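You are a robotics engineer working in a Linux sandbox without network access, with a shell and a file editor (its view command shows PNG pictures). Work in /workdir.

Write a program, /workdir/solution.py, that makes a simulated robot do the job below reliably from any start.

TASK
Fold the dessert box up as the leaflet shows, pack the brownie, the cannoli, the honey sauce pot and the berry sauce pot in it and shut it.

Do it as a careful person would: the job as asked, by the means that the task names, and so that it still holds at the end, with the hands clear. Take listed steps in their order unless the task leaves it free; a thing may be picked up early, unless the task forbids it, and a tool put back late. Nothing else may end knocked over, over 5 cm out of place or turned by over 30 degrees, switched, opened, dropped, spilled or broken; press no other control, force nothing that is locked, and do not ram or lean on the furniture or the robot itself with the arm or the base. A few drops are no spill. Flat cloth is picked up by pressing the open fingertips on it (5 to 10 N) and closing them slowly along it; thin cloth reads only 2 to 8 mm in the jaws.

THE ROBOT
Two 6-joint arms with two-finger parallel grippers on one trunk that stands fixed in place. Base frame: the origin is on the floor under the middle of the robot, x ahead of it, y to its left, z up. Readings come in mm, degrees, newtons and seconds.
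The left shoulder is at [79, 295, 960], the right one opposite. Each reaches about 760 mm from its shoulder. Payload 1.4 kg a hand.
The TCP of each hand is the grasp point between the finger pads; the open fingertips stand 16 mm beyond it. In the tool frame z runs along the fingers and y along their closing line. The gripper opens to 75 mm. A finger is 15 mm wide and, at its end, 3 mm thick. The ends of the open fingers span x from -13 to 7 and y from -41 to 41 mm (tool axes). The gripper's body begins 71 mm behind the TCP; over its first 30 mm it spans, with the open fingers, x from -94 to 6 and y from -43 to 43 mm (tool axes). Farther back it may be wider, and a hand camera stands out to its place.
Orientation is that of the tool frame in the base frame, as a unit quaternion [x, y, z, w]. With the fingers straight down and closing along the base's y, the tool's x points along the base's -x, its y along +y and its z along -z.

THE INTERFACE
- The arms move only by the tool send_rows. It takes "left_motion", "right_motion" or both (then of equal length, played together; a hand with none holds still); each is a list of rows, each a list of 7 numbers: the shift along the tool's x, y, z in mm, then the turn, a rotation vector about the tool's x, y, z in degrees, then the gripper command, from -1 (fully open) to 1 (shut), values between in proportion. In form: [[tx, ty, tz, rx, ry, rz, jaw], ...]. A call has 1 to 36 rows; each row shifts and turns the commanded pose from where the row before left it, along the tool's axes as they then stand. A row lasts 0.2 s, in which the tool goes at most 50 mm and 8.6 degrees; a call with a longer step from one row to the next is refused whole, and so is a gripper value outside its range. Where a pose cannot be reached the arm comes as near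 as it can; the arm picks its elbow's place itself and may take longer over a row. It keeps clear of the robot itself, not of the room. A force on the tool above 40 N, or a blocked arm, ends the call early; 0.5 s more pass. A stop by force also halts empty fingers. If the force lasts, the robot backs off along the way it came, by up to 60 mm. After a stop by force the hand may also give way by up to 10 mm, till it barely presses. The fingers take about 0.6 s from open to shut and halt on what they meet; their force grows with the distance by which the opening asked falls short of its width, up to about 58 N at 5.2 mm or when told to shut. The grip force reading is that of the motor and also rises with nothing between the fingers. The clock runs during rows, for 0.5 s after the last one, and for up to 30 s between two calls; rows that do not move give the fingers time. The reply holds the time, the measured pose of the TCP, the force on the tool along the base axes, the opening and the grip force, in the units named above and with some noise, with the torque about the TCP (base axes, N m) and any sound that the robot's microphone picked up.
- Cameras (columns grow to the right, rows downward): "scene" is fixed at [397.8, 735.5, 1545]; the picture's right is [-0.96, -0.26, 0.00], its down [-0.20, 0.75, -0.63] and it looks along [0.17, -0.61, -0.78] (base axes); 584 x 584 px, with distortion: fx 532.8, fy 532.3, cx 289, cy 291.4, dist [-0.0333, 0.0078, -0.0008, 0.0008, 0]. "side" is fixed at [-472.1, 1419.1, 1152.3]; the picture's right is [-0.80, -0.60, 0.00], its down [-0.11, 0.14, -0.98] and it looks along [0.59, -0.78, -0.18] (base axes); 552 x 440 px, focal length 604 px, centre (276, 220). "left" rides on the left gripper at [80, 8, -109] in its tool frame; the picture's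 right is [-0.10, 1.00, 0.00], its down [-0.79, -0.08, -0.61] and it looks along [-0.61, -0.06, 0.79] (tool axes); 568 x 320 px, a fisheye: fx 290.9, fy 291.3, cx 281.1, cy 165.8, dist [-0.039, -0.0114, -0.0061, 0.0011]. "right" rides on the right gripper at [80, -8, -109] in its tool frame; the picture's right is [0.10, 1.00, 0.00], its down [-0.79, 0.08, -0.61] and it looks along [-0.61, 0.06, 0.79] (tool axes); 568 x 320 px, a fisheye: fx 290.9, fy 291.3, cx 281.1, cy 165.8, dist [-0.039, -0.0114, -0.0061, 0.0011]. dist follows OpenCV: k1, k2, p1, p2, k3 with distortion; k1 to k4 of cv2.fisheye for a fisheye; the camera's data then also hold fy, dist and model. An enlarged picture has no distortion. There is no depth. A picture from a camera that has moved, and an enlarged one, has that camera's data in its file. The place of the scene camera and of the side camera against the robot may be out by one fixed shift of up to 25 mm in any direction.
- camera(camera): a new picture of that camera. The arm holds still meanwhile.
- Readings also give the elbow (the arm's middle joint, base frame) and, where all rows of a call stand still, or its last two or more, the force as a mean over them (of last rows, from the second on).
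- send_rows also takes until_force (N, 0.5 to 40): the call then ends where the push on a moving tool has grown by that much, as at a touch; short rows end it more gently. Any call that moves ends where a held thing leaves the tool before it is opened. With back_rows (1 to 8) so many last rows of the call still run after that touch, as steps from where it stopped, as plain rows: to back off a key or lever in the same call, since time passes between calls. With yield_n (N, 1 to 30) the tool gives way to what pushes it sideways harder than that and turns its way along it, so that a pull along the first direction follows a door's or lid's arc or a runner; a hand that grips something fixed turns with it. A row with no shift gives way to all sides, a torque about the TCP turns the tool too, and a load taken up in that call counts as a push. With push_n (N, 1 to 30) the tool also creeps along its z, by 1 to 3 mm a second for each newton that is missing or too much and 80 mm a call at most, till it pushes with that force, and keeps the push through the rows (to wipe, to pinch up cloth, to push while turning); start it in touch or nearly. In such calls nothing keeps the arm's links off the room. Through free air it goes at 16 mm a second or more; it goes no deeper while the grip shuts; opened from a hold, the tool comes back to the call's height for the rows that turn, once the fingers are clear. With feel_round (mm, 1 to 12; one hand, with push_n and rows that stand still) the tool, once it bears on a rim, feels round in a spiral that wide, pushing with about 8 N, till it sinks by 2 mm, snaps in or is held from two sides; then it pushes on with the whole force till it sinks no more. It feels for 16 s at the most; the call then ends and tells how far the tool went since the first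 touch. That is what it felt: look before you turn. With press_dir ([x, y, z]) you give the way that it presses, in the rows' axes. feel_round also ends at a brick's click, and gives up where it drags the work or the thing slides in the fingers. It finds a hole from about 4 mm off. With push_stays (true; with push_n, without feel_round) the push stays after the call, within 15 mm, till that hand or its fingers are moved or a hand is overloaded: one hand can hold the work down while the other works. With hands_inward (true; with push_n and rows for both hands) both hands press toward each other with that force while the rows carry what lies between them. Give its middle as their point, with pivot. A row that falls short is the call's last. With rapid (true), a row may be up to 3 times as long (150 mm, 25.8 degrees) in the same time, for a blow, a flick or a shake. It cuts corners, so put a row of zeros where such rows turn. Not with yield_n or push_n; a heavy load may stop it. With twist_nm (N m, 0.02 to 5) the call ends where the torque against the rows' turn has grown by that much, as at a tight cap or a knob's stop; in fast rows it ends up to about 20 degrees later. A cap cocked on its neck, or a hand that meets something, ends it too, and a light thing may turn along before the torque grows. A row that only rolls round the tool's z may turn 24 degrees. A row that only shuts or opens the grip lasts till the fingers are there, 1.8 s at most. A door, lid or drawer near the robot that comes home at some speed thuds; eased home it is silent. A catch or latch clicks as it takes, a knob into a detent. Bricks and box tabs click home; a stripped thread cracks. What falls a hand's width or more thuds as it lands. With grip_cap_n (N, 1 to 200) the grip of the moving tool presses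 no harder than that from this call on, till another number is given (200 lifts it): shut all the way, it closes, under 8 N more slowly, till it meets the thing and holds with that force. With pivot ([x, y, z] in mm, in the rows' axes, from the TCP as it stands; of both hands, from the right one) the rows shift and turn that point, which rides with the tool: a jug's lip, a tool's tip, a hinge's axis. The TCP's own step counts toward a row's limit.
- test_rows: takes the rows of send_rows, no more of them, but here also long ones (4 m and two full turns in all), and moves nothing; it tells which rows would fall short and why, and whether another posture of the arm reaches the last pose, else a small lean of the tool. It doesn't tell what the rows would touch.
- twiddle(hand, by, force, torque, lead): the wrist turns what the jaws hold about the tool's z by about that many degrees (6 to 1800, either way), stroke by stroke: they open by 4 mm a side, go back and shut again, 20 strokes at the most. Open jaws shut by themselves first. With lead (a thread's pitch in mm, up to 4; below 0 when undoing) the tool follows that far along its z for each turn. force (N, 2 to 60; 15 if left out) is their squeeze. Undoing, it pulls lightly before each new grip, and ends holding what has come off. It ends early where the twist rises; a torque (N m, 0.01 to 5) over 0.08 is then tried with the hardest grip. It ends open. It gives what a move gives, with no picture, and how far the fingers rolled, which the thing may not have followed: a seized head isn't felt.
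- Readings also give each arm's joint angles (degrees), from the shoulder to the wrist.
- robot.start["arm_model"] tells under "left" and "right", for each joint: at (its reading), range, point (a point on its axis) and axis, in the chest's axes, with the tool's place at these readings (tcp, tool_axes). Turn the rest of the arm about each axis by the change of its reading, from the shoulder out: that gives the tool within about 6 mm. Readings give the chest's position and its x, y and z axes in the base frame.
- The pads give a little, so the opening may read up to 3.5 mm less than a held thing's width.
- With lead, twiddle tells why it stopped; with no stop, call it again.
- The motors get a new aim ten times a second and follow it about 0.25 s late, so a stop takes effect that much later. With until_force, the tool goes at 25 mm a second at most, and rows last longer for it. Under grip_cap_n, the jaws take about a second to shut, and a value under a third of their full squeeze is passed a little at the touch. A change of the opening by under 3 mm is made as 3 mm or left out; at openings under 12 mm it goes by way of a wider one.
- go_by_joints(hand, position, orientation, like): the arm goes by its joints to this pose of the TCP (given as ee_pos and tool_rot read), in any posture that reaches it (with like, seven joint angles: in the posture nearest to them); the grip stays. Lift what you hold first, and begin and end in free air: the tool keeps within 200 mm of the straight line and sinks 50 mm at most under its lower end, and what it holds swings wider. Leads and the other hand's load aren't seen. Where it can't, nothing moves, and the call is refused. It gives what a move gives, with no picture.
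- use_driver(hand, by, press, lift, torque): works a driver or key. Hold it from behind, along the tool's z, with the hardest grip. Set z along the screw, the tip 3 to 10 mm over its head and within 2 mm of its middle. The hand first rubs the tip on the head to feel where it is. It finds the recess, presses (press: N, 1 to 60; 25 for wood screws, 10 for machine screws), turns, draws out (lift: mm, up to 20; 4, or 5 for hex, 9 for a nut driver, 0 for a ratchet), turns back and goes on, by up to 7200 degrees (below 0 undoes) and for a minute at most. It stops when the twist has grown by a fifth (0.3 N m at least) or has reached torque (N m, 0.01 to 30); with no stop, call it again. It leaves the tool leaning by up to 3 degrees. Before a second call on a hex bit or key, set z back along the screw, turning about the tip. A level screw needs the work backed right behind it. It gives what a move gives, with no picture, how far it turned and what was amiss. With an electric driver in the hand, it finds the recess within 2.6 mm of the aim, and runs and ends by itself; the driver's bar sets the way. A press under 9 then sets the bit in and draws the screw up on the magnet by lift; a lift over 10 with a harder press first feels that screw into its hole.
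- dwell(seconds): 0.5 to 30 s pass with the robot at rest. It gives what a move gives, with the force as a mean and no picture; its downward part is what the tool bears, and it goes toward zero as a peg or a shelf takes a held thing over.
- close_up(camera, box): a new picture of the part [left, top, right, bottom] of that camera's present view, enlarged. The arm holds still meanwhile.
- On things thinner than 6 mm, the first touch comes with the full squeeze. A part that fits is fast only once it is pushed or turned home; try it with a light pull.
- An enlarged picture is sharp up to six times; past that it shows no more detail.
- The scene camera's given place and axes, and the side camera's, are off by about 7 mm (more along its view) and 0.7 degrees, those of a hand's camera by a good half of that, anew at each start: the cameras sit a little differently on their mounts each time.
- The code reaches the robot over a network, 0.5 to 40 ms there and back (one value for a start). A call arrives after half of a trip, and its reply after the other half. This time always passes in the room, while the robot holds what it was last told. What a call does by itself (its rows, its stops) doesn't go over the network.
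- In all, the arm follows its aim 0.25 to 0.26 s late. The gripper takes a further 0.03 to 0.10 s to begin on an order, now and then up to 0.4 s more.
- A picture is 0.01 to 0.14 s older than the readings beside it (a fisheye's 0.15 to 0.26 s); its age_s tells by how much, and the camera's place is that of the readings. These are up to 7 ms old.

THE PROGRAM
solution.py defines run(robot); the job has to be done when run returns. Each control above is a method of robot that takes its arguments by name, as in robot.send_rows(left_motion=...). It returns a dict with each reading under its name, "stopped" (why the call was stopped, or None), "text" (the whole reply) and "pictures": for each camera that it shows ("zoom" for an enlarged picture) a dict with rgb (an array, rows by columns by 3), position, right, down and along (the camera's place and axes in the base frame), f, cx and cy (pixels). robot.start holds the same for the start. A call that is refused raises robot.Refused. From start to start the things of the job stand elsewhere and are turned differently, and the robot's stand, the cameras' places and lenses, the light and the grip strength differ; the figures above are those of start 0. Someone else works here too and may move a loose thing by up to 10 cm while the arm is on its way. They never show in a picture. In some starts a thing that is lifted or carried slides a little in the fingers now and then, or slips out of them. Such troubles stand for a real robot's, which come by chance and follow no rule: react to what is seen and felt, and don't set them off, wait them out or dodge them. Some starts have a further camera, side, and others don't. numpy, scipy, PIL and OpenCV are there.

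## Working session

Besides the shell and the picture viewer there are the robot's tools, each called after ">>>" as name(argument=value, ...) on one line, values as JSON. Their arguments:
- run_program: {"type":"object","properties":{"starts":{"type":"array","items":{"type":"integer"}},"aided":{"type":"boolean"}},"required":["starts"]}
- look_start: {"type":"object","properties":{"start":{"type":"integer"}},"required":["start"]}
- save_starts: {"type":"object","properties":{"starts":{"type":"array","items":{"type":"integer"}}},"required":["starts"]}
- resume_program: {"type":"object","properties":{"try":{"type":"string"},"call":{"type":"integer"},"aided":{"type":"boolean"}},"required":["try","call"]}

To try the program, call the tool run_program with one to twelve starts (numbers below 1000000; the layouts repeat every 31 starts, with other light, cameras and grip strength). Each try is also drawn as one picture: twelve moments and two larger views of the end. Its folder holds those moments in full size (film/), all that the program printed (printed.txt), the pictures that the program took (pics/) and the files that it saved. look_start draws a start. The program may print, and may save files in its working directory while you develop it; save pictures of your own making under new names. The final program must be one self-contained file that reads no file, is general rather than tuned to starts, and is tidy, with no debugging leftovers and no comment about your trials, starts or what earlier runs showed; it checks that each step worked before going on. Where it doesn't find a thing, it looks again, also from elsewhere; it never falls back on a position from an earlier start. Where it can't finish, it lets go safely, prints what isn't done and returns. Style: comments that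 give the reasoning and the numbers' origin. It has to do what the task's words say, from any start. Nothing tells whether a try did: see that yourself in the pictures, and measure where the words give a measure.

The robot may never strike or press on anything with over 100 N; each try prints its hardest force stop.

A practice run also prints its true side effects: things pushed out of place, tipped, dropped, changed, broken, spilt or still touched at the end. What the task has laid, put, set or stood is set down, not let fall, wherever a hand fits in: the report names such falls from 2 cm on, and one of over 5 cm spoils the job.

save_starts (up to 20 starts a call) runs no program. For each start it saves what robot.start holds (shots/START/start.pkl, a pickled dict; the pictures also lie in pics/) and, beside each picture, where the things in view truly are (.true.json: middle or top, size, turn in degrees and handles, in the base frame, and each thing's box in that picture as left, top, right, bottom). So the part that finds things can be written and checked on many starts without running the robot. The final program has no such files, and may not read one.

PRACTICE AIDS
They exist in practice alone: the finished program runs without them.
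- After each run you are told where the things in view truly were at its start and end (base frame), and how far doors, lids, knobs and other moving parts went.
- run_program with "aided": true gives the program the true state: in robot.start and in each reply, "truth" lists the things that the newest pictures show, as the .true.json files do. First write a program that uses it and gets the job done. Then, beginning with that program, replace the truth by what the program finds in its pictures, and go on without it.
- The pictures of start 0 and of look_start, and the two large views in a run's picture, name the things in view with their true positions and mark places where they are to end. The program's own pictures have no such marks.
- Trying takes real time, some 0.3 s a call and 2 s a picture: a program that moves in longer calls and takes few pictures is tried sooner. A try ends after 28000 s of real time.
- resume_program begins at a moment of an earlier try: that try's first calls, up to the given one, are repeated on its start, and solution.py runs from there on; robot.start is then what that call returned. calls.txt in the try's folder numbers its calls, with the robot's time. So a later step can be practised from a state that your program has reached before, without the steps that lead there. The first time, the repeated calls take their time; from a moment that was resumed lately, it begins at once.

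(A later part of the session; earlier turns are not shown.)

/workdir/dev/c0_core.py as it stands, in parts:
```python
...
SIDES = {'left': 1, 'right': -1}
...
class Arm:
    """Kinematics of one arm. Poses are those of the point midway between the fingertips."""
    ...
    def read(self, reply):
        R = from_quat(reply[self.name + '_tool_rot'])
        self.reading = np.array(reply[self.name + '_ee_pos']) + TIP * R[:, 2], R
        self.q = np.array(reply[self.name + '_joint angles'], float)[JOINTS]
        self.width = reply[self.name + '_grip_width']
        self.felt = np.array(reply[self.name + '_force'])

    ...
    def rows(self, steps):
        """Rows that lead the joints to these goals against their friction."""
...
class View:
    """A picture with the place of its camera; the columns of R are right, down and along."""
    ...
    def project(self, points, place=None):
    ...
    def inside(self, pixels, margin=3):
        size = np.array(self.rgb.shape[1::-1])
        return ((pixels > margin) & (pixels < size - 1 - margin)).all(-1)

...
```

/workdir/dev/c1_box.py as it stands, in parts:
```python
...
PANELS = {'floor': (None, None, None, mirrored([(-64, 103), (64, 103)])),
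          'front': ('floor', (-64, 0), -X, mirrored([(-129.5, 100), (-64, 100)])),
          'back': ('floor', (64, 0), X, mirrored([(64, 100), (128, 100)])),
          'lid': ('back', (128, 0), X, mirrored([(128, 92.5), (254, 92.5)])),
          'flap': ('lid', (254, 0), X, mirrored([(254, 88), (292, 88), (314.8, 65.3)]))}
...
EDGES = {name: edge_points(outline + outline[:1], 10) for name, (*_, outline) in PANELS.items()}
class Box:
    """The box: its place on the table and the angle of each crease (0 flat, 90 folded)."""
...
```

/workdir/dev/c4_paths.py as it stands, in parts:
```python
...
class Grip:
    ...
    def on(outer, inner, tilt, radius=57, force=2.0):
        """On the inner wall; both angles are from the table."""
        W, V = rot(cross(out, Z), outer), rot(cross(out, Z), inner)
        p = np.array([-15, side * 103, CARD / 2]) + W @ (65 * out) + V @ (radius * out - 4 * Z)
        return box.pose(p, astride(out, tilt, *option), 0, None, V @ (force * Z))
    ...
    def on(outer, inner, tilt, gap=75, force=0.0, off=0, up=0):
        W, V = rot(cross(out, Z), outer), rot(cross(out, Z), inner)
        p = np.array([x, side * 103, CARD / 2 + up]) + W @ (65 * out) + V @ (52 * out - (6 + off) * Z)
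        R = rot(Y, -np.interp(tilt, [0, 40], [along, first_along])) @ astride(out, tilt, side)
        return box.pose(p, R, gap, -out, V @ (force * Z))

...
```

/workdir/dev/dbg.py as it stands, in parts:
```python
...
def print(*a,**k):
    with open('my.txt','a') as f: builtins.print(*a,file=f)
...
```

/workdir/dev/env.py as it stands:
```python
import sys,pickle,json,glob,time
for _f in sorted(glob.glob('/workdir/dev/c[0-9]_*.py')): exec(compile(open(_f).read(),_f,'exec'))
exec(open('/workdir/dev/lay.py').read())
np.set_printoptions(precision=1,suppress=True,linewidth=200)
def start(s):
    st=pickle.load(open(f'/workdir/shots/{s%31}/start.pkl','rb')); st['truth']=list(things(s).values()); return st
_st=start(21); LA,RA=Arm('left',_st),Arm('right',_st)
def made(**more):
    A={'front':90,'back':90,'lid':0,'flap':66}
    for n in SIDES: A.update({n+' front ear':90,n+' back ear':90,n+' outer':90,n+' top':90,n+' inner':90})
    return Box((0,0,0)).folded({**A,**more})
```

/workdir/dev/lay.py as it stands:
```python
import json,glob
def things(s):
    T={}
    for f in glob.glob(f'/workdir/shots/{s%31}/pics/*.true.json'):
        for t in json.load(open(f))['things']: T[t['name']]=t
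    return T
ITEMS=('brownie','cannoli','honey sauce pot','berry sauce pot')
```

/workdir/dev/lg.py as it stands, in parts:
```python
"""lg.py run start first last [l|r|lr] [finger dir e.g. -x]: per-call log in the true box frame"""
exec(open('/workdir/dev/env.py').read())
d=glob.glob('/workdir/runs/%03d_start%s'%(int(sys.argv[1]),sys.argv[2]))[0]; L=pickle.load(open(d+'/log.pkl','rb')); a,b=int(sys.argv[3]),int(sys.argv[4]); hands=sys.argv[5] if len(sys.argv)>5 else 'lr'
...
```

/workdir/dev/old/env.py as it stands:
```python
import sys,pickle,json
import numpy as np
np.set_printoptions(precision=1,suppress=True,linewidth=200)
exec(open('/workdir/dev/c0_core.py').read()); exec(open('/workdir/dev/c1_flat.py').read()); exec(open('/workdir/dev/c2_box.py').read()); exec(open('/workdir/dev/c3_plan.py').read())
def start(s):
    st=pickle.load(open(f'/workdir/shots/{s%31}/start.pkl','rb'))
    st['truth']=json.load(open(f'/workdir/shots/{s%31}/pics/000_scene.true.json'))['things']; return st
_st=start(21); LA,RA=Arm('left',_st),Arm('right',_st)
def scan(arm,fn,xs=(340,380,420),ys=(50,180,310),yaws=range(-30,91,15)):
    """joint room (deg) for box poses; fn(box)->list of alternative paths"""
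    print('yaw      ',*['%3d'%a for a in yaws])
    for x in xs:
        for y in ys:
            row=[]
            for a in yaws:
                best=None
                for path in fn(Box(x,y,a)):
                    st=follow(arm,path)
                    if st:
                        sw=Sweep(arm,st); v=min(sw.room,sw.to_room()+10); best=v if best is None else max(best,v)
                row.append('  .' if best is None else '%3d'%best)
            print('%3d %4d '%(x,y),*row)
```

```bash
cd /workdir; for s in "19 93 108" "19 115 128" "21 66 81" "6 96 111"; do echo "-- $s"; python3 dev/lg.py 67 $s l -x | cut -c1-170 | grep -v "mark\|let_go\|travel"; done
```

```text
-- 19 93 108
93 147 curl:1477 L(246,43,19) e(-2,3,1)/0 f(0,0,0) F(1,0,3) w75 
94 148 curl:1477 L(247,39,9) e(-2,2,2)/0 f(0,0,0) F(-7,5,2) w75 
95 150 curl:1479 L(253,42,5) e(2,4,3)/2 f(0,0,-21) F(-2,-3,26) w74 
96 151 curl:1482 L(253,40,8) e(4,-2,7)/2 f(0,0,-21) F(-1,-2,20) w69 box(392,155,50)
97 154 curl:1486 L(260,39,12) e(3,-3,4)/1 f(0,0,-21) F(1,-1,18) w54 box(390,153,50) tk=49
98 157 curl:1489 L(266,29,7) e(18,-12,7)/5 f(0,0,-21) F(-3,2,23) w75  tk=12
99 158 curl:1482 L(265,36,7) e(10,-5,5)/2 f(0,0,-21) F(-1,-1,24) w61 box(391,154,50)
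100 161 curl:1486 L(258,37,11) e(4,-5,6)/1 f(0,0,-21) F(2,-1,19) w54 box(391,153,50) tk=54
101 164 curl:1489 L(263,37,7) e(16,-5,6)/4 f(0,0,-21) F(-4,3,23) w75  tk=17
102 166 curl:1482 L(264,38,7) e(8,-4,5)/2 f(0,0,-21) F(-5,4,24) w55 box(393,155,50)
103 169 curl:1486 L(257,36,12) e(7,-5,8)/2 f(0,0,-21) F(1,-1,18) w52 box(393,156,50) tk=68
104 172 curl:1489 L(262,36,7) e(20,-6,7)/4 f(0,0,-21) F(-2,2,23) w75  tk=31
105 173 curl:1482 L(262,36,7) e(10,-5,5)/2 f(0,0,-21) F(-4,2,23) w57 box(394,158,50)
106 176 curl:1486 L(256,38,13) e(5,-4,6)/2 f(0,0,-21) F(1,1,19) w44 box(394,157,50) tk=83
107 180 raise_flap:1537 L(256,37,14) e(5,-4,7)/2 f(0,0,-21) F(2,1,19) w44 
108 182 raise_flap:1538 L(256,40,7) e(8,-1,5)/2 f(0,0,0) F(-5,5,3) w60 box(393,156,50) tk=45
-- 19 115 128
116 192 curl:1477 L(246,42,20) e(-2,2,3)/0 f(0,0,0) F(0,-1,2) w75 
117 192 curl:1477 L(248,38,9) e(-2,0,2)/0 f(0,0,0) F(-7,6,2) w75 
118 194 curl:1479 L(254,40,4) e(3,0,3)/2 f(0,0,-21) F(0,-3,26) w74 
119 195 curl:1482 L(254,38,6) e(5,-2,5)/2 f(0,0,-21) F(-5,1,24) w68 box(395,158,50)
120 198 curl:1486 L(257,37,11) e(-3,-2,0)/0 f(0,0,-21) F(-1,1,20) w47 box(392,155,50) tk=79
121 201 curl:1489 L(262,28,6) e(17,-11,6)/4 f(0,0,-21) F(-2,2,23) w75  tk=44
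122 202 curl:1482 L(262,27,7) e(10,-11,6)/3 f(0,0,-21) F(-5,3,23) w62 box(394,159,50)
123 205 curl:1486 L(257,27,12) e(1,-10,4)/2 f(0,0,-21) F(0,-1,20) w46 box(393,158,50) tk=80
124 208 curl:1489 L(262,28,6) e(20,-10,6)/4 f(0,0,-21) F(-1,2,23) w75  tk=45
125 209 curl:1482 L(262,26,7) e(11,-9,5)/2 f(0,0,-21) F(-1,1,22) w59 box(394,163,50)
126 212 curl:1486 L(255,28,12) e(-4,-7,-6)/2 f(0,0,-21) F(0,-1,16) w19  tk=115
127 216 raise_flap:1537 L(255,29,12) e(-7,-6,-9)/2 f(0,0,-21) F(2,-2,16) w10  tk=123
128 218 raise_flap:1538 L(254,32,7) e(7,-2,5)/1 f(0,0,0) F(-6,5,1) w60 box(393,163,50) tk=68
-- 21 66 81
66 107 curl:1477 L(248,43,17) e(0,3,0)/0 f(0,0,0) F(1,-1,3) w75 
67 108 curl:1477 L(244,43,4) e(-4,5,-4)/1 f(0,0,0) F(-1,1,2) w75 
68 109 curl:1479 L(248,44,1) e(-2,9,-1)/4 f(0,0,-21) F(-3,-2,23) w74 
69 111 curl:1482 L(251,45,3) e(4,1,1)/2 f(0,0,-21) F(4,-5,19) w71 box(400,160,49)
70 114 curl:1486 L(248,43,6) e(-11,-1,-13)/3 f(0,0,-21) F(0,-3,17) w29 box(401,162,49) tk=7
71 117 curl:1489 L(249,42,1) e(21,-1,0)/4 f(0,0,-21) F(-2,2,21) w75 
72 118 curl:1482 L(257,45,1) e(8,1,-1)/1 f(0,0,-21) F(-7,4,21) w63 
73 122 curl:1486 L(258,40,4) e(3,1,-2)/0 f(0,0,-21) F(2,-1,18) w54 box(398,157,50) tk=55
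74 124 curl:1489 L(264,42,1) e(16,2,1)/3 f(0,0,-21) F(-2,2,22) w74  tk=17
75 126 curl:1482 L(262,46,1) e(6,3,-1)/1 f(0,0,-21) F(-7,4,24) w55 box(399,159,49)
76 129 curl:1486 L(256,41,4) e(3,1,0)/1 f(0,0,-21) F(1,-1,20) w52 box(399,157,50) tk=69
77 132 curl:1489 L(261,41,1) e(15,1,0)/3 f(0,0,-21) F(-3,2,21) w74 box(398,157,50) tk=31
78 133 curl:1482 L(262,41,1) e(7,1,-1)/1 f(0,0,-21) F(-7,5,22) w56 box(400,160,50)
79 137 curl:1486 L(255,42,5) e(-8,0,-14)/2 f(0,0,-21) F(1,-3,16) w10 box(399,161,49) tk=123
80 140 raise_flap:1537 L(255,42,6) e(-9,0,-15)/2 f(0,0,-21) F(0,-2,17) w8  tk=126
81 143 raise_flap:1538 L(251,44,1) e(4,1,-1)/1 f(0,0,0) F(-7,5,2) w60 box(400,161,49) tk=70
-- 6 96 111
96 154 curl:1477 L(247,42,18) e(-1,2,0)/0 f(0,0,0) F(0,-1,2) w75 
97 154 curl:1477 L(246,40,6) e(-3,1,-1)/0 f(0,0,0) F(-5,8,1) w75 
98 156 curl:1479 L(251,40,0) e(1,1,-2)/1 f(0,0,-21) F(-6,2,22) w74 
99 158 curl:1482 L(253,40,1) e(2,0,-1)/1 f(0,0,-21) F(1,-3,17) w65 box(389,180,61)
100 160 curl:1486 L(259,35,1) e(-2,-4,-10)/1 f(0,0,-21) F(2,-2,15) w44 box(386,176,61) tk=18
101 163 curl:1489 L(260,38,-1) e(15,-2,-2)/3 f(0,0,-21) F(-2,4,20) w74  tk=14
102 164 curl:1482 L(260,39,0) e(3,-1,-3)/0 f(0,0,-21) F(-4,4,22) w63 box(387,176,61)
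103 167 curl:1486 L(257,37,-1) e(2,-3,-7)/1 f(0,0,-21) F(3,-1,18) w55 box(387,177,61) tk=55
104 170 curl:1489 L(258,38,0) e(9,-2,-2)/2 f(0,0,-21) F(-3,4,21) w75  tk=20
105 172 curl:1482 L(259,38,0) e(2,-2,-2)/0 f(0,0,-21) F(-4,3,20) w56 box(388,179,61)
106 175 curl:1486 L(257,37,0) e(4,-3,-4)/1 f(0,0,-21) F(3,0,18) w51 box(388,178,61) tk=70
107 177 curl:1489 L(258,40,0) e(13,-1,-2)/2 f(0,0,-21) F(-3,3,21) w75  tk=31
108 179 curl:1482 L(259,39,-1) e(4,0,-3)/0 f(0,0,-21) F(-6,6,22) w56 box(389,181,61)
109 182 curl:1486 L(257,35,3) e(2,-4,-4)/1 f(0,0,-21) F(2,-1,18) w44 box(387,179,61) tk=82
110 185 raise_flap:1537 L(257,36,2) e(2,-3,-5)/1 f(0,0,-21) F(2,-2,17) w44 
111 188 raise_flap:1538 L(255,36,3) e(4,-3,1)/1 f(0,0,0) F(-6,6,2) w60 box(387,178,61) tk=45
```

```bash
cd /workdir; cat > dev/ds.py <<'E'
"""dataset helpers"""
exec(open('/workdir/dev/env.py').read())
SHORT={'front':'F','back':'B','lid':'lid','flap':'tk'}
for n in SIDES: SHORT.update({n+' '+v:n[0]+k for k,v in dict(fe='front ear',be='back ear',O='outer',T='top',I='inner',w='wing').items()})
def files(run,s='*'): return sorted(glob.glob('/workdir/runs/%03d_start%s/see*.pkl'%(run,s)))
class Rec:
    def __init__(s,f):
        d=pickle.load(open(f,'rb')); s.__dict__.update(d); s.f=f; s.tag=f.split('/')[-2][:3]+'/'+f.split('start')[1].replace('/see',':')[:-4]; st=d['state']; s.arms={}
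        for n in SIDES: a=Arm.__new__(Arm); a.__dict__.update(st[n]); s.arms[n]=a
        s.prior=Box(*st['box']); s.views=[]
        for v in d['views']:
            w=View.__new__(View); w.__dict__.update(v); w.rgb=cv2.imdecode(v['png'],1); w.smooth=cv2.GaussianBlur(w.rgb.astype(np.float32),(0,0),0.7)
            if w.name in SIDES: w.arm=s.arms[w.name]
            s.views.append(w)
        if s.kind=='sense': s.true=Box(*d['true'])
def draw(view,box,col=(255,0,0),im=None,k=1):
    im=cv2.resize(view.rgb,None,fx=k,fy=k,interpolation=cv2.INTER_CUBIC) if im is None else im
    for n in PANELS:
        px=view.project(box.on(n,EDGES[n][0]))
        for p in px[view.inside(px)]: cv2.circle(im,tuple(np.int32((p+.5)*k)),1,col,-1)
    return im
def sheet(ims,name='/tmp/m.png',cols=3,w=500):
    ims=[cv2.resize(i,(w,int(w*i.shape[0]/i.shape[1])),interpolation=cv2.INTER_AREA) for i in ims]; rows=[]
    for i in range(0,len(ims),cols):
        r=ims[i:i+cols]; H=max(x.shape[0] for x in r); r=[np.pad(x,((0,H-x.shape[0]),(0,0),(0,0))) for x in r]; r+=[np.zeros_like(r[0])]*(cols-len(r)); rows.append(np.hstack(r))
    cv2.imwrite(name,np.vstack(rows)[:,:,::-1])
E
cat > /tmp/a.py <<'E'
exec(open('/workdir/dev/ds.py').read())
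ims=[]
for s,k in ((19,14),(14,17),(6,9)):
    r=Rec(files(67,s)[k]); print(r.tag,r.creases,[(v.name,v.rgb.shape) for v in r.views])
    ims+=[v.rgb for v in r.views][:3]
sheet(ims)
E
python3 /tmp/a.py
```

```text
067/19:015 ['right outer', 'right top', 'right inner'] [('right', (320, 568, 3)), ('scene', (584, 584, 3)), ('side', (440, 552, 3)), ('left', (320, 568, 3))]
067/14:018 ['right back ear', 'back'] [('right', (320, 568, 3)), ('scene', (584, 584, 3)), ('side', (440, 552, 3)), ('left', (320, 568, 3))]
067/6:010 ['back', 'flap'] [('left', (320, 568, 3)), ('scene', (584, 584, 3)), ('side', (440, 552, 3)), ('right', (320, 568, 3))]
```

View /tmp/m.png

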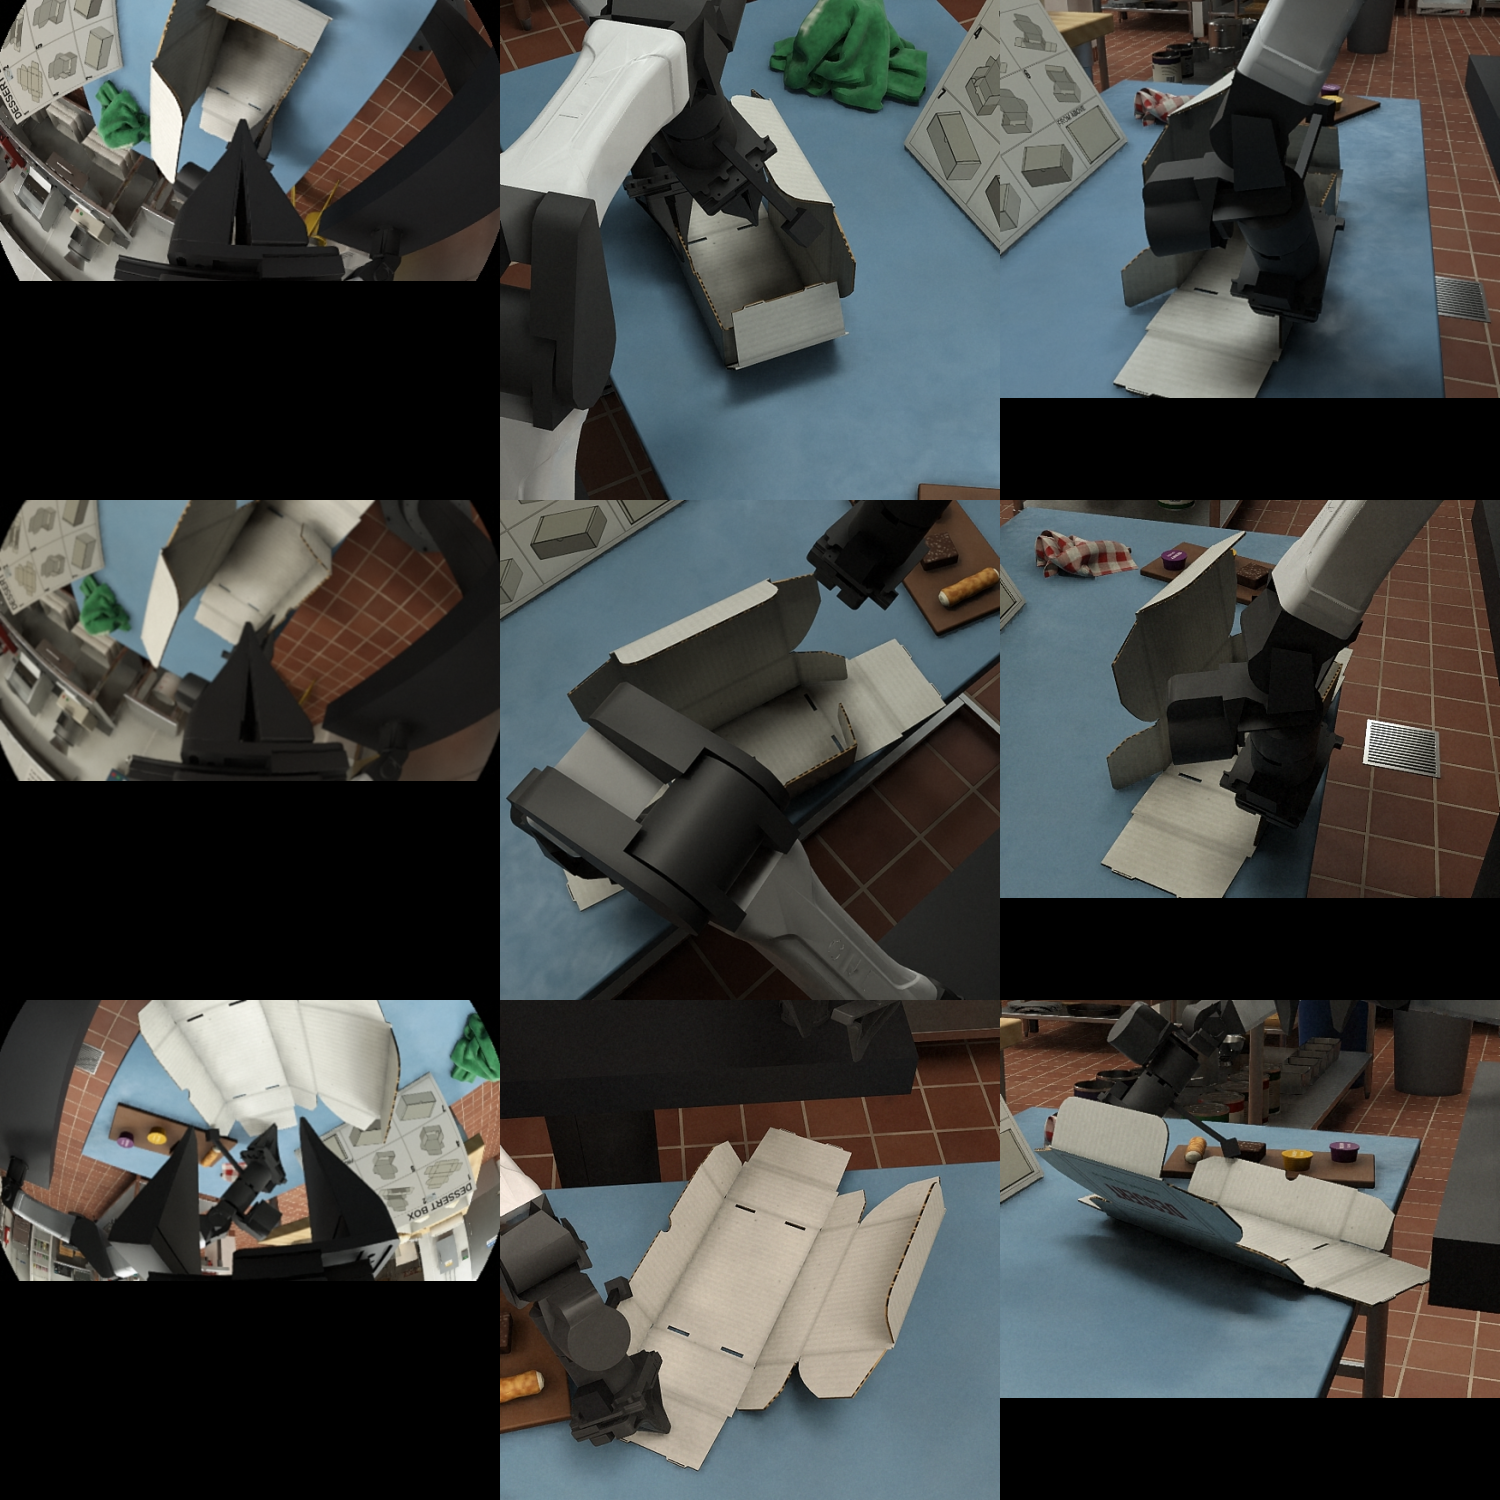

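```bash
cd /workdir; ls; ls dev; wc dev/c*.py dev/dbg.py; cat dev/c0_core.py
```

```text
__pycache__
dev
mk.sh
pics
runs
shots
solution.py
start0
base.py
c0_core.py
c1_box.py
c2_flat.py
c3_plan.py
c4_paths.py
c5_see.py
c6_job.py
ck
dbg.py
ds.py
env.py
fake.py
kin.py
lay.py
lf.py
lg.py
lock
old
rect.py
   456   3064  21213 dev/c0_core.py
   106    736   5211 dev/c1_box.py
   149   1113   8006 dev/c2_flat.py
   205   1305   9548 dev/c3_plan.py
   277   2685  16424 dev/c4_paths.py
   113    753   6174 dev/c5_see.py
   563   3394  29250 dev/c6_job.py
   113    520   8092 dev/dbg.py
  1982  13570 103918 total
"""Fold the dessert box, pack it and shut it.

Lengths are in mm, angles in degrees and forces in N. The arms are soft and their readings some
degrees off, so they are first calibrated against the flat blank, and forces are made by aiming
beyond the goal. The box is too light to stay put: one hand holds it while the other folds, and
it is slid to wherever both reach best. After each fold, a model of the box is fitted to the
pictures, and a fold that has not taken is made again.
"""
import re
from collections import namedtuple
from functools import partial
from itertools import product

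import cv2
import numpy as np
from scipy.ndimage import map_coordinates
from scipy.optimize import least_squares
from scipy.sparse.csgraph import dijkstra
from scipy.spatial.distance import cdist

X, Y, Z = np.eye(3)
SIDES = {'left': 1, 'right': -1}
TABLE = 740.0      # height of the table top; the hands are calibrated against what lies on it
CARD = 2.8         # thickness of the board


class Failed(Exception):
    """A step could not be brought to its end."""


# ---------------------------------------------------------------- geometry

def unit(v):
    v = np.asarray(v, float)
    return v / np.linalg.norm(v)


def cross(a, b):
    a, b = np.asarray(a, float), np.asarray(b, float)
    return a[..., [1, 2, 0]] * b[..., [2, 0, 1]] - a[..., [2, 0, 1]] * b[..., [1, 2, 0]]


def turn(w):
    """Rotation matrix of a rotation vector in degrees."""
    return cv2.Rodrigues(np.radians(np.asarray(w, float)))[0]


def rot(axis, deg):
    return turn(unit(axis) * deg)


def rotvec(R):
    """Rotation vector in degrees of a rotation matrix."""
    v = np.array([R[2, 1] - R[1, 2], R[0, 2] - R[2, 0], R[1, 0] - R[0, 1]]) / 2
    s, c = np.sqrt(v @ v), (np.trace(R) - 1) / 2
    if s < 1e-6:
        return np.degrees(v if c > 0 else cv2.Rodrigues(R)[0].ravel())
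    return np.degrees(v * np.arctan2(s, c) / s)


def from_quat(q):
    x, y, z, w = unit(q)
    return np.array([[1 - 2 * (y * y + z * z), 2 * (x * y - z * w), 2 * (x * z + y * w)],
                     [2 * (x * y + z * w), 1 - 2 * (x * x + z * z), 2 * (y * z - x * w)],
                     [2 * (x * z - y * w), 2 * (y * z + x * w), 1 - 2 * (x * x + y * y)]])


def axes(z, x):
    """Tool orientation with the fingers along z and their straight edge towards x."""
    z, x = unit(z), np.asarray(x, float)
    x = unit(x - z * (x @ z))
    return np.column_stack([x, cross(z, x), z])


def sin(deg):
    return np.sin(np.radians(deg))


def cos(deg):
    return np.cos(np.radians(deg))


def azimuth(v):
    return np.degrees(np.arctan2(v[1], v[0]))


DOWN = axes(-Z, -X)


def leaning(towards, tilt, roll=0):
    """Tool orientation whose fingers point down and by `tilt` to this azimuth; unrolled, the
    camera is on the side that the fingers point away from."""
    return rot(Z, towards) @ rot(Y, -tilt) @ rot(Z, roll) @ DOWN


def astride(out, tilt, side, along=0):
    """Tool orientation whose jaws close in the upright plane through `out`. The fingers point
    down, by `tilt` against `out` and by `along` out of that plane; `side` is that of the camera."""
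    axis = cross(Z, out)
    return rot(axis, tilt) @ rot(out, along) @ axes(-Z, side * axis)


# ---------------------------------------------------------------- arms

JOINTS = [0, 1, 3, 4, 5, 6]     # the readings list seven joints, of which the third is fixed
TIP = 16.0                      # the fingertips stand this far beyond the TCP
# A joint rests short of its aim by friction / stiffness (degrees); the aim leads it by as much.
SLACK = np.array([0.3, 1.6, 0.95, 1.2, 0.95, 1.0])
# Stiffness of the joints (N m / rad), from how far they give under a known push.
STIFF = np.array([80, 80, 80, 10, 10, 10.0])
MOST_LEAD = 15  # degrees; from about 20 on the robot takes the arm for blocked
NO_FORCE = np.zeros(6)
FLEX = 0.1      # the links give by this share more, which the motors' readings do not show
# Unknown errors of an arm and their likely size: six joint zeros (degrees), shift (mm) and turn
# of the whole arm against the table, shift and turn of the camera on its mount.
ERRORS = np.array([2, 2, 2, 3, 3, 3, 15, 15, 10, .7, .7, 2, 3, 3, 3, .4, .4, .4])
MIDDLE = np.array([400, 100, TABLE])    # the point that this turn is about


class Arm:
    """Kinematics of one arm. Poses are those of the point midway between the fingertips."""

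    def __init__(self, name, start):
        self.name, self.side = name, SIDES[name]
        model = start['arm_model'][name]
        chest, origin = np.array(start['chest axes']).T, np.array(start['chest position'])
        self.at = np.array(model['at'])[JOINTS]
        self.limits = np.array(model['range'])[JOINTS]
        self.points = np.array(model['point'])[JOINTS] @ chest.T + origin
        self.axes = np.array([unit(chest @ a) for a in np.array(model['axis'])[JOINTS]])
        tool = chest @ np.array(model['tool_axes']).T
        self.R0 = axes(tool[:, 2], tool[:, 0])
        self.p0 = chest @ model['tcp'] + origin + TIP * self.R0[:, 2]
        self.errors = np.zeros(len(ERRORS))
        self.read(start)
        camera, (p, R) = View(start['pictures'][name]), self.reading
        self.mount = R.T @ (camera.p - p), R.T @ camera.R
        self.aim = self.reading         # the commanded pose, which the rows shift and turn
        self.goal = self.q.copy()       # where the joints are meant to be
        self.way = np.zeros(6)          # the way each joint last went
        self.trim = np.zeros(6)         # what the readings have shown to be missing in the aim
        self.force = np.zeros(6)
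        self.gap = self.width
        self.lost = False               # whether the robot has changed the commanded pose
        self.load = np.zeros((0, 4))    # balls that fill what the hand carries

    def read(self, reply):
        R = from_quat(reply[self.name + '_tool_rot'])
        self.reading = np.array(reply[self.name + '_ee_pos']) + TIP * R[:, 2], R
        self.q = np.array(reply[self.name + '_joint angles'], float)[JOINTS]
        self.width = reply[self.name + '_grip_width']
        self.felt = np.array(reply[self.name + '_force'])

    def chain(self, q):
        """Pose as the robot reckons it, with each joint's place and axis."""
        R, t = np.eye(3), np.zeros(3)
        P, A = np.zeros((6, 3)), np.zeros((6, 3))
        for i in range(6):
            P[i], A[i] = R @ self.points[i] + t, R @ self.axes[i]
            R = R @ turn(self.axes[i] * (q[i] - self.at[i]))
            t = P[i] - R @ self.points[i]
        return R @ self.p0 + t, R @ self.R0, P, A

    def true(self, q, errors=None):
        """The same with the calibrated errors put in."""
        e = self.errors if errors is None else errors
        p, R, P, A = self.chain(q + e[:6])
        W = turn(e[9:12])
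        shift = MIDDLE + e[6:9] - W @ MIDDLE
        return W @ p + shift, W @ R, P @ W.T + shift, A @ W.T

    def pose(self):
        return self.true(self.q - FLEX * self.lead(self.q, self.force))[:2]

    def missing(self):
        """The further force that would bring the fingertips from where they are to their goal."""
        p, _, P, A = self.true(self.goal)
        J = cross(A, p - P).T
        return np.linalg.solve(J / (1000 * STIFF) @ J.T + 0.3 * np.eye(3), p - self.pose()[0])

    def solve(self, p, R, q, errors=None):
        """Joint readings that put the fingertips at (p, R), or None if out of range."""
        q = np.array(q, float)
        for _ in range(25):
            p0, R0, P, A = self.true(q, errors)
            miss = np.r_[p - p0, 200 * np.radians(rotvec(R @ R0.T))]
            if np.abs(miss).max() < 0.05:
                return q
            J = np.vstack([cross(A, p0 - P).T, 200 * A.T])
            step = np.degrees(np.linalg.solve(J.T @ J + 25 * np.eye(6), J.T @ miss))
            q = np.clip(q + step * min(1, 25 / np.abs(step).max()), *self.limits.T)
        return None

    def room(self, q):
        """Degrees left to the nearest joint limit; the stretched elbow counts as one."""
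        return min((q - self.limits[:, 0]).min(), (self.limits[:, 1] - q).min(), q[2] - 22)

    def lead(self, q, force):
        """How far the aim must lie beyond the joints for the fingertips to exert this force (N) and
        moment (N mm)."""
        p, _, P, A = self.true(q)
        return np.degrees((cross(A, p - P) @ force[:3] + A @ force[3:]) / 1000 / STIFF)

    def trace(self, path, speed):
        """Joint goals, one for each row, through the poses (p, R[, gap[, force]]) of a path."""
        q, gap, force = self.goal, self.gap, self.force
        p, R = self.true(q)[:2]
        steps = []
        for pose in path:
            p1, R1 = np.asarray(pose[0], float), pose[1]
            gap1 = gap if len(pose) < 3 or pose[2] is None else pose[2]
            force1 = np.r_[pose[3] if len(pose) > 3 else [], np.zeros(6)][:6]
            w = rotvec(R1 @ R.T)
            n = int(np.ceil(max(np.linalg.norm(p1 - p) / (0.2 * speed), np.linalg.norm(w) / min(7, speed / 12),
                                np.linalg.norm((force1 - force)[:3]) / 5, 1e-6)))
            for t in np.arange(1, n + 1) / n:
                q = self.solve(p + t * (p1 - p), turn(t * w) @ R, q)
                if q is None:
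                    raise Failed('the %s arm does not reach %s' % (self.name, np.round(p1)))
                steps.append((q, gap1, force + t * (force1 - force)))
            p, R, gap, force = p1, R1, gap1, force1
        return steps

    def rows(self, steps):
        """Rows that lead the joints to these goals against their friction."""
        rows = []
        for q, gap, force in steps:
            change = q - self.goal
            way = np.where(np.abs(change) > 0.08, np.sign(change), self.way)
            self.trim[way != self.way] = 0
            self.goal, self.way, self.gap, self.force = q, way, gap, force
            lead = (1 + FLEX) * self.lead(q, force)
            aim = q + way * SLACK + self.trim + lead * min(1, MOST_LEAD / (np.linalg.norm(lead) + 1e-6))
            p1, R1 = self.chain(np.clip(aim, self.limits[:, 0] + 2, self.limits[:, 1] - 2))[:2]
            p, R = self.aim
            shift, w = (p1 - TIP * R1[:, 2]) - (p - TIP * R[:, 2]), rotvec(R.T @ R1)
            n = int(np.ceil(max(np.linalg.norm(shift) / 49, np.linalg.norm(w) / 8.5, 1e-6)))
            for i in range(n):
                rows.append([float(v) for v in (*(R @ turn(w * i / n)).T @ shift / n, *w / n,
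                                                np.clip(1 - gap / 37.5, -1, 1))])
            self.aim = p1, R1
        return rows


class Rig:
    """The robot: moves the arms along paths and takes pictures."""

    def __init__(self, robot):
        self.robot = robot
        self.left, self.right = Arm('left', robot.start), Arm('right', robot.start)
        self.arms = (self.left, self.right)
        self.reply = robot.start
        self.clicks = 0

    def other(self, arm):
        return self.right if arm is self.left else self.left

    def send(self, steps, **options):
        """Play steps (joint goals, gap, force) for the arms given."""
        count = max(map(len, steps.values()))
        steps = {arm: s + s[-1:] * (count - len(s)) for arm, s in steps.items()}
        done = resumed = 0
        while done < count:
            rows, index = {arm: [] for arm in steps}, []
            while done + len(set(index)) < count and len(index) < 32:
                i = done + len(set(index))
                new = {arm: arm.rows([s[i]]) for arm, s in steps.items()}
                most = max(map(len, new.values()))
                for arm, r in new.items():
                    rows[arm] += r + [[0.0] * 6 + r[-1][6:]] * (most - len(r))
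                index += [i] * most
            before = {arm: arm.reading for arm in self.arms}
            self.reply = self.robot.send_rows(**{a.name + '_motion': r for a, r in rows.items()}, **options)
            text, stopped = self.reply['text'], self.reply['stopped']
            self.clicks += text.count('click')
            for arm in self.arms:
                arm.read(self.reply)
            done = index[-1] + 1
            short = [arm for arm in rows if arm.name + ' hand out of reach' in text]
            if not stopped and not short:
                continue
            meant = {arm: (arm.goal, arm.gap, arm.force) for arm in self.arms}
            for arm in self.arms if stopped else short:     # the measured pose has become the commanded one
                arm.aim, arm.goal, arm.lost = arm.reading if arm in rows else before[arm], arm.q.copy(), True
                arm.way, arm.trim, arm.force = np.zeros(6), np.zeros(6), np.zeros(6)
            row = re.search(r'row (\d+).*left the tool', stopped or '')
            if not row or resumed > 3 or any(len(arm.load) for arm in rows):
                raise Failed(stopped or 'out of reach')
            # Card that slides out of the jaws is no fault. Go on from that row; the stop has let
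            # both hands go slack, so build their forces up anew.
            done = min(index[min(int(row[1]), len(index)) - 1], count - 1)
            steps = {**{arm: [m] * count for arm, m in meant.items() if m[2].any()}, **steps}
            n = int(max(np.linalg.norm(s[done][2][:3]) for s in steps.values()) / 4) + 1
            steps = {arm: [(*s[done][:2], s[done][2] * (i + 1) / n) for i in range(n)] + s[done + 1:]
                     for arm, s in steps.items()}
            count, done, resumed = n + count - done - 1, 0, resumed + 1

    def regain(self, arm):
        """Command the pose that the hand has, so that the commanded pose is known again."""
        reply, name = self.reply, arm.name
        try:
            self.reply = self.robot.go_by_joints(hand=name, position=reply[name + '_ee_pos'],
                                                 orientation=reply[name + '_tool_rot'],
                                                 like=reply[name + '_joint angles'])
        except self.robot.Refused:
            return
        arm.aim, arm.goal, arm.way, arm.lost = arm.reading, arm.q.copy(), np.zeros(6), False
        arm.read(self.reply)

    def move(self, paths, speed=200, wait=0, **options):
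        """Play a path for each of the arms given; wait adds rows at rest."""
        steps = {arm: arm.trace(path, speed) for arm, path in paths.items()}
        self.send({arm: s + s[-1:] * wait for arm, s in steps.items()}, **options)

    def dwell(self, seconds):
        self.reply = self.robot.dwell(seconds=seconds)
        for arm in self.arms:
            arm.read(self.reply)

    def push(self, arm, paths, speed=100, most=26):
        """Play paths against a spring: each makes up for the force that the last one lacked."""
        extra = np.zeros(6)
        for path in paths:
            path = [(p, R, gap, force + extra) for p, R, gap, force in path]
            path = [(p, R, gap, force * min(1, most / (np.linalg.norm(force[:3]) + 1e-6))) for p, R, gap, force in path]
            self.move({arm: path}, speed)
            extra[:3] += 0.7 * arm.missing()

    def swing(self, arm, goals, gap=None, wait=0):
        """Go through these joint readings in straight lines in joint space."""
        line = [arm.goal]
        for q in goals:
            n = 1
            while True:     # as few rows as keep each within the robot's limits
                leg = [line[-1] + (q - line[-1]) * t for t in np.arange(n + 1) / n]
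                poses = [arm.chain(v)[:2] for v in leg]
                worst = max(max(np.linalg.norm(b[0] - a[0]) / 45, np.linalg.norm(rotvec(b[1] @ a[1].T)) / 8)
                            for a, b in zip(poses, poses[1:]))
                if worst <= 1:
                    break
                n = max(n + 1, int(n * worst))
            line += leg[1:]
        gap = arm.gap if gap is None else gap
        self.send({arm: [(v, gap, NO_FORCE) for v in line[1:] + line[-1:] * wait]})

    def settle(self, arm, within=2):
        """Work the joints that rest off their goal closer to it. Only for a hand in free air."""
        for _ in range(3):
            if np.linalg.norm(arm.true(arm.goal)[0] - arm.pose()[0]) < within:
                return
            miss = arm.goal - arm.q
            way = np.where(np.abs(miss) > 0.15, np.sign(miss), arm.way)
            arm.trim = np.clip(np.where(way == arm.way, arm.trim + 0.8 * miss, 0), -1.5, 1.5)
            arm.way = way
            self.send({arm: [(arm.goal, arm.gap, arm.force)]})

    def let_go(self, arm, gap, back=70):
        """Open the jaws, creeping back meanwhile so that they come off the card, and draw away."""
        p, R = arm.true(arm.goal)[:2]
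        for far in (back, 0.7 * back, 0.4 * back, 4):       # as far as the arm can
            try:
                steps = arm.trace([(p - d * R[:, 2], R, gap) for d in (1, 2, 3, 4, far)], 150)
            except Failed:
                continue
            return self.send({arm: steps})
        raise Failed('the %s hand cannot draw back' % arm.name)

    def look(self, arm):
        """A picture from this hand's camera, with what is needed to place it."""
        return hand_view(arm, self.robot.camera(camera=arm.name)['pictures'][arm.name])


# ---------------------------------------------------------------- cameras

class View:
    """A picture with the place of its camera; the columns of R are right, down and along."""

    def __init__(self, picture):
        self.rgb = picture['rgb']
        self.p = np.array(picture['position'], float)
        self.R = np.column_stack([picture[k] for k in ('right', 'down', 'along')]).astype(float)
        self.f = np.array([picture['f'], picture.get('fy', picture['f'])])
        self.centre = np.array([picture['cx'], picture['cy']])
        self.dist = picture.get('dist')
        self.fisheye = picture.get('model') == 'fisheye'
        self.smooth = cv2.GaussianBlur(self.rgb.astype(np.float32), (0, 0), 0.7)

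    def project(self, points, place=None):
        p, R = place or (self.p, self.R)
        x, y, z = np.moveaxis((points - p) @ R, -1, 0)
        k = self.dist
        if self.fisheye:
            r = np.hypot(x, y) + 1e-9
            t = np.arctan2(r, z)
            t2 = np.minimum(t, 1.3) ** 2
            s = t * (1 + t2 * (k[0] + t2 * (k[1] + t2 * (k[2] + t2 * k[3])))) / r
            a, b = x * s, y * s
        else:
            z = np.maximum(z, 1e-3)
            a, b = x / z, y / z
            if k is not None:
                r2 = np.minimum(a * a + b * b, 1.5)
                g = 1 + r2 * (k[0] + r2 * (k[1] + r2 * k[4]))
                a, b = (a * g + 2 * k[2] * a * b + k[3] * (r2 + 2 * a * a),
                        b * g + k[2] * (r2 + 2 * b * b) + 2 * k[3] * a * b)
        return np.stack([a, b], -1) * self.f + self.centre

    def inside(self, pixels, margin=3):
        size = np.array(self.rgb.shape[1::-1])
        return ((pixels > margin) & (pixels < size - 1 - margin)).all(-1)

    def colours(self, pixels):
        return np.stack([map_coordinates(self.smooth[..., k], [pixels[..., 1], pixels[..., 0]], order=1)
                         for k in range(3)], -1)


def hand_view(arm, picture):
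    view = View(picture)
    R = view.R @ arm.mount[1].T      # the camera's given place tells where the hand was read to be
    view.arm, view.q = arm, arm.solve(view.p - R @ arm.mount[0], R, arm.q, np.zeros(len(ERRORS)))
    if view.q is None:
        view.q = arm.q.copy()
    view.p, view.R = camera_place(view, arm.errors)
    return view


def camera_place(view, errors):
    p, R = view.arm.true(view.q, errors)[:2]
    return p + R @ (view.arm.mount[0] + errors[12:15]), R @ turn(errors[15:18]) @ view.arm.mount[1]


# ---------------------------------------------------------------- clearance

def hand_balls(gap, side):
    """Balls (x, y, z, radius) that fill the hand, from the fingertips, in tool axes."""
    balls = []
    for s in (-1, 1):
        y = gap / 2
        balls += [(x, s * (y + dy), z, r) for x, dy, z, r in (
            (4, 2, -2, 2.5), (-3, 2, -2, 2.5), (3, 3, -14, 4), (-14, 3, -14, 4), (1, 5, -30, 6), (-13, 5, -30, 6),
            (-27, 5, -30, 6), (-1, 9, -47, 8), (-21, 9, -47, 8), (-41, 9, -47, 8),
            (-5, 14, -67, 12), (-31, 14, -67, 12), (-57, 14, -69, 12), (-84, 14, -74, 10))]
        balls += [(x, s * 30, -93, 15) for x in (-8, -44, -80)]
    balls += [(-8, 0, -93, 15), (-88, 0, -103, 20), (-44, 0, -120, 31), (-44, 0, -155, 31),
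              (10, 4 * side, -148, 7), (35, 5 * side, -146, 7), (60, 6 * side, -143, 7), (90, 8 * side, -138, 21)]
    return np.array(balls, float)


def arm_balls(arm, q, gap):
    """Centres and radii of balls that fill the hand, the wrist and the forearm."""
    p, R, P, A = arm.true(q)
    hand = np.vstack([hand_balls(gap, arm.side), arm.load])
    wrist = P[4] + A[4] * ((P[5] - P[4]) @ A[4])     # where the last two axes meet
    link = [(wrist, 33), (wrist + 0.9 * (P[4] - wrist), 33), (P[3] + 12 * A[3], 35), (P[3] - 12 * A[3], 35)]
    link += [(P[3] + t * (P[2] - P[3]), 32) for t in (0.25, 0.5, 0.75)] + [(P[2], 50)]
    return (np.vstack([hand[:, :3] @ R.T + p, [c for c, _ in link]]), np.r_[hand[:, 3], [r for _, r in link]])
```

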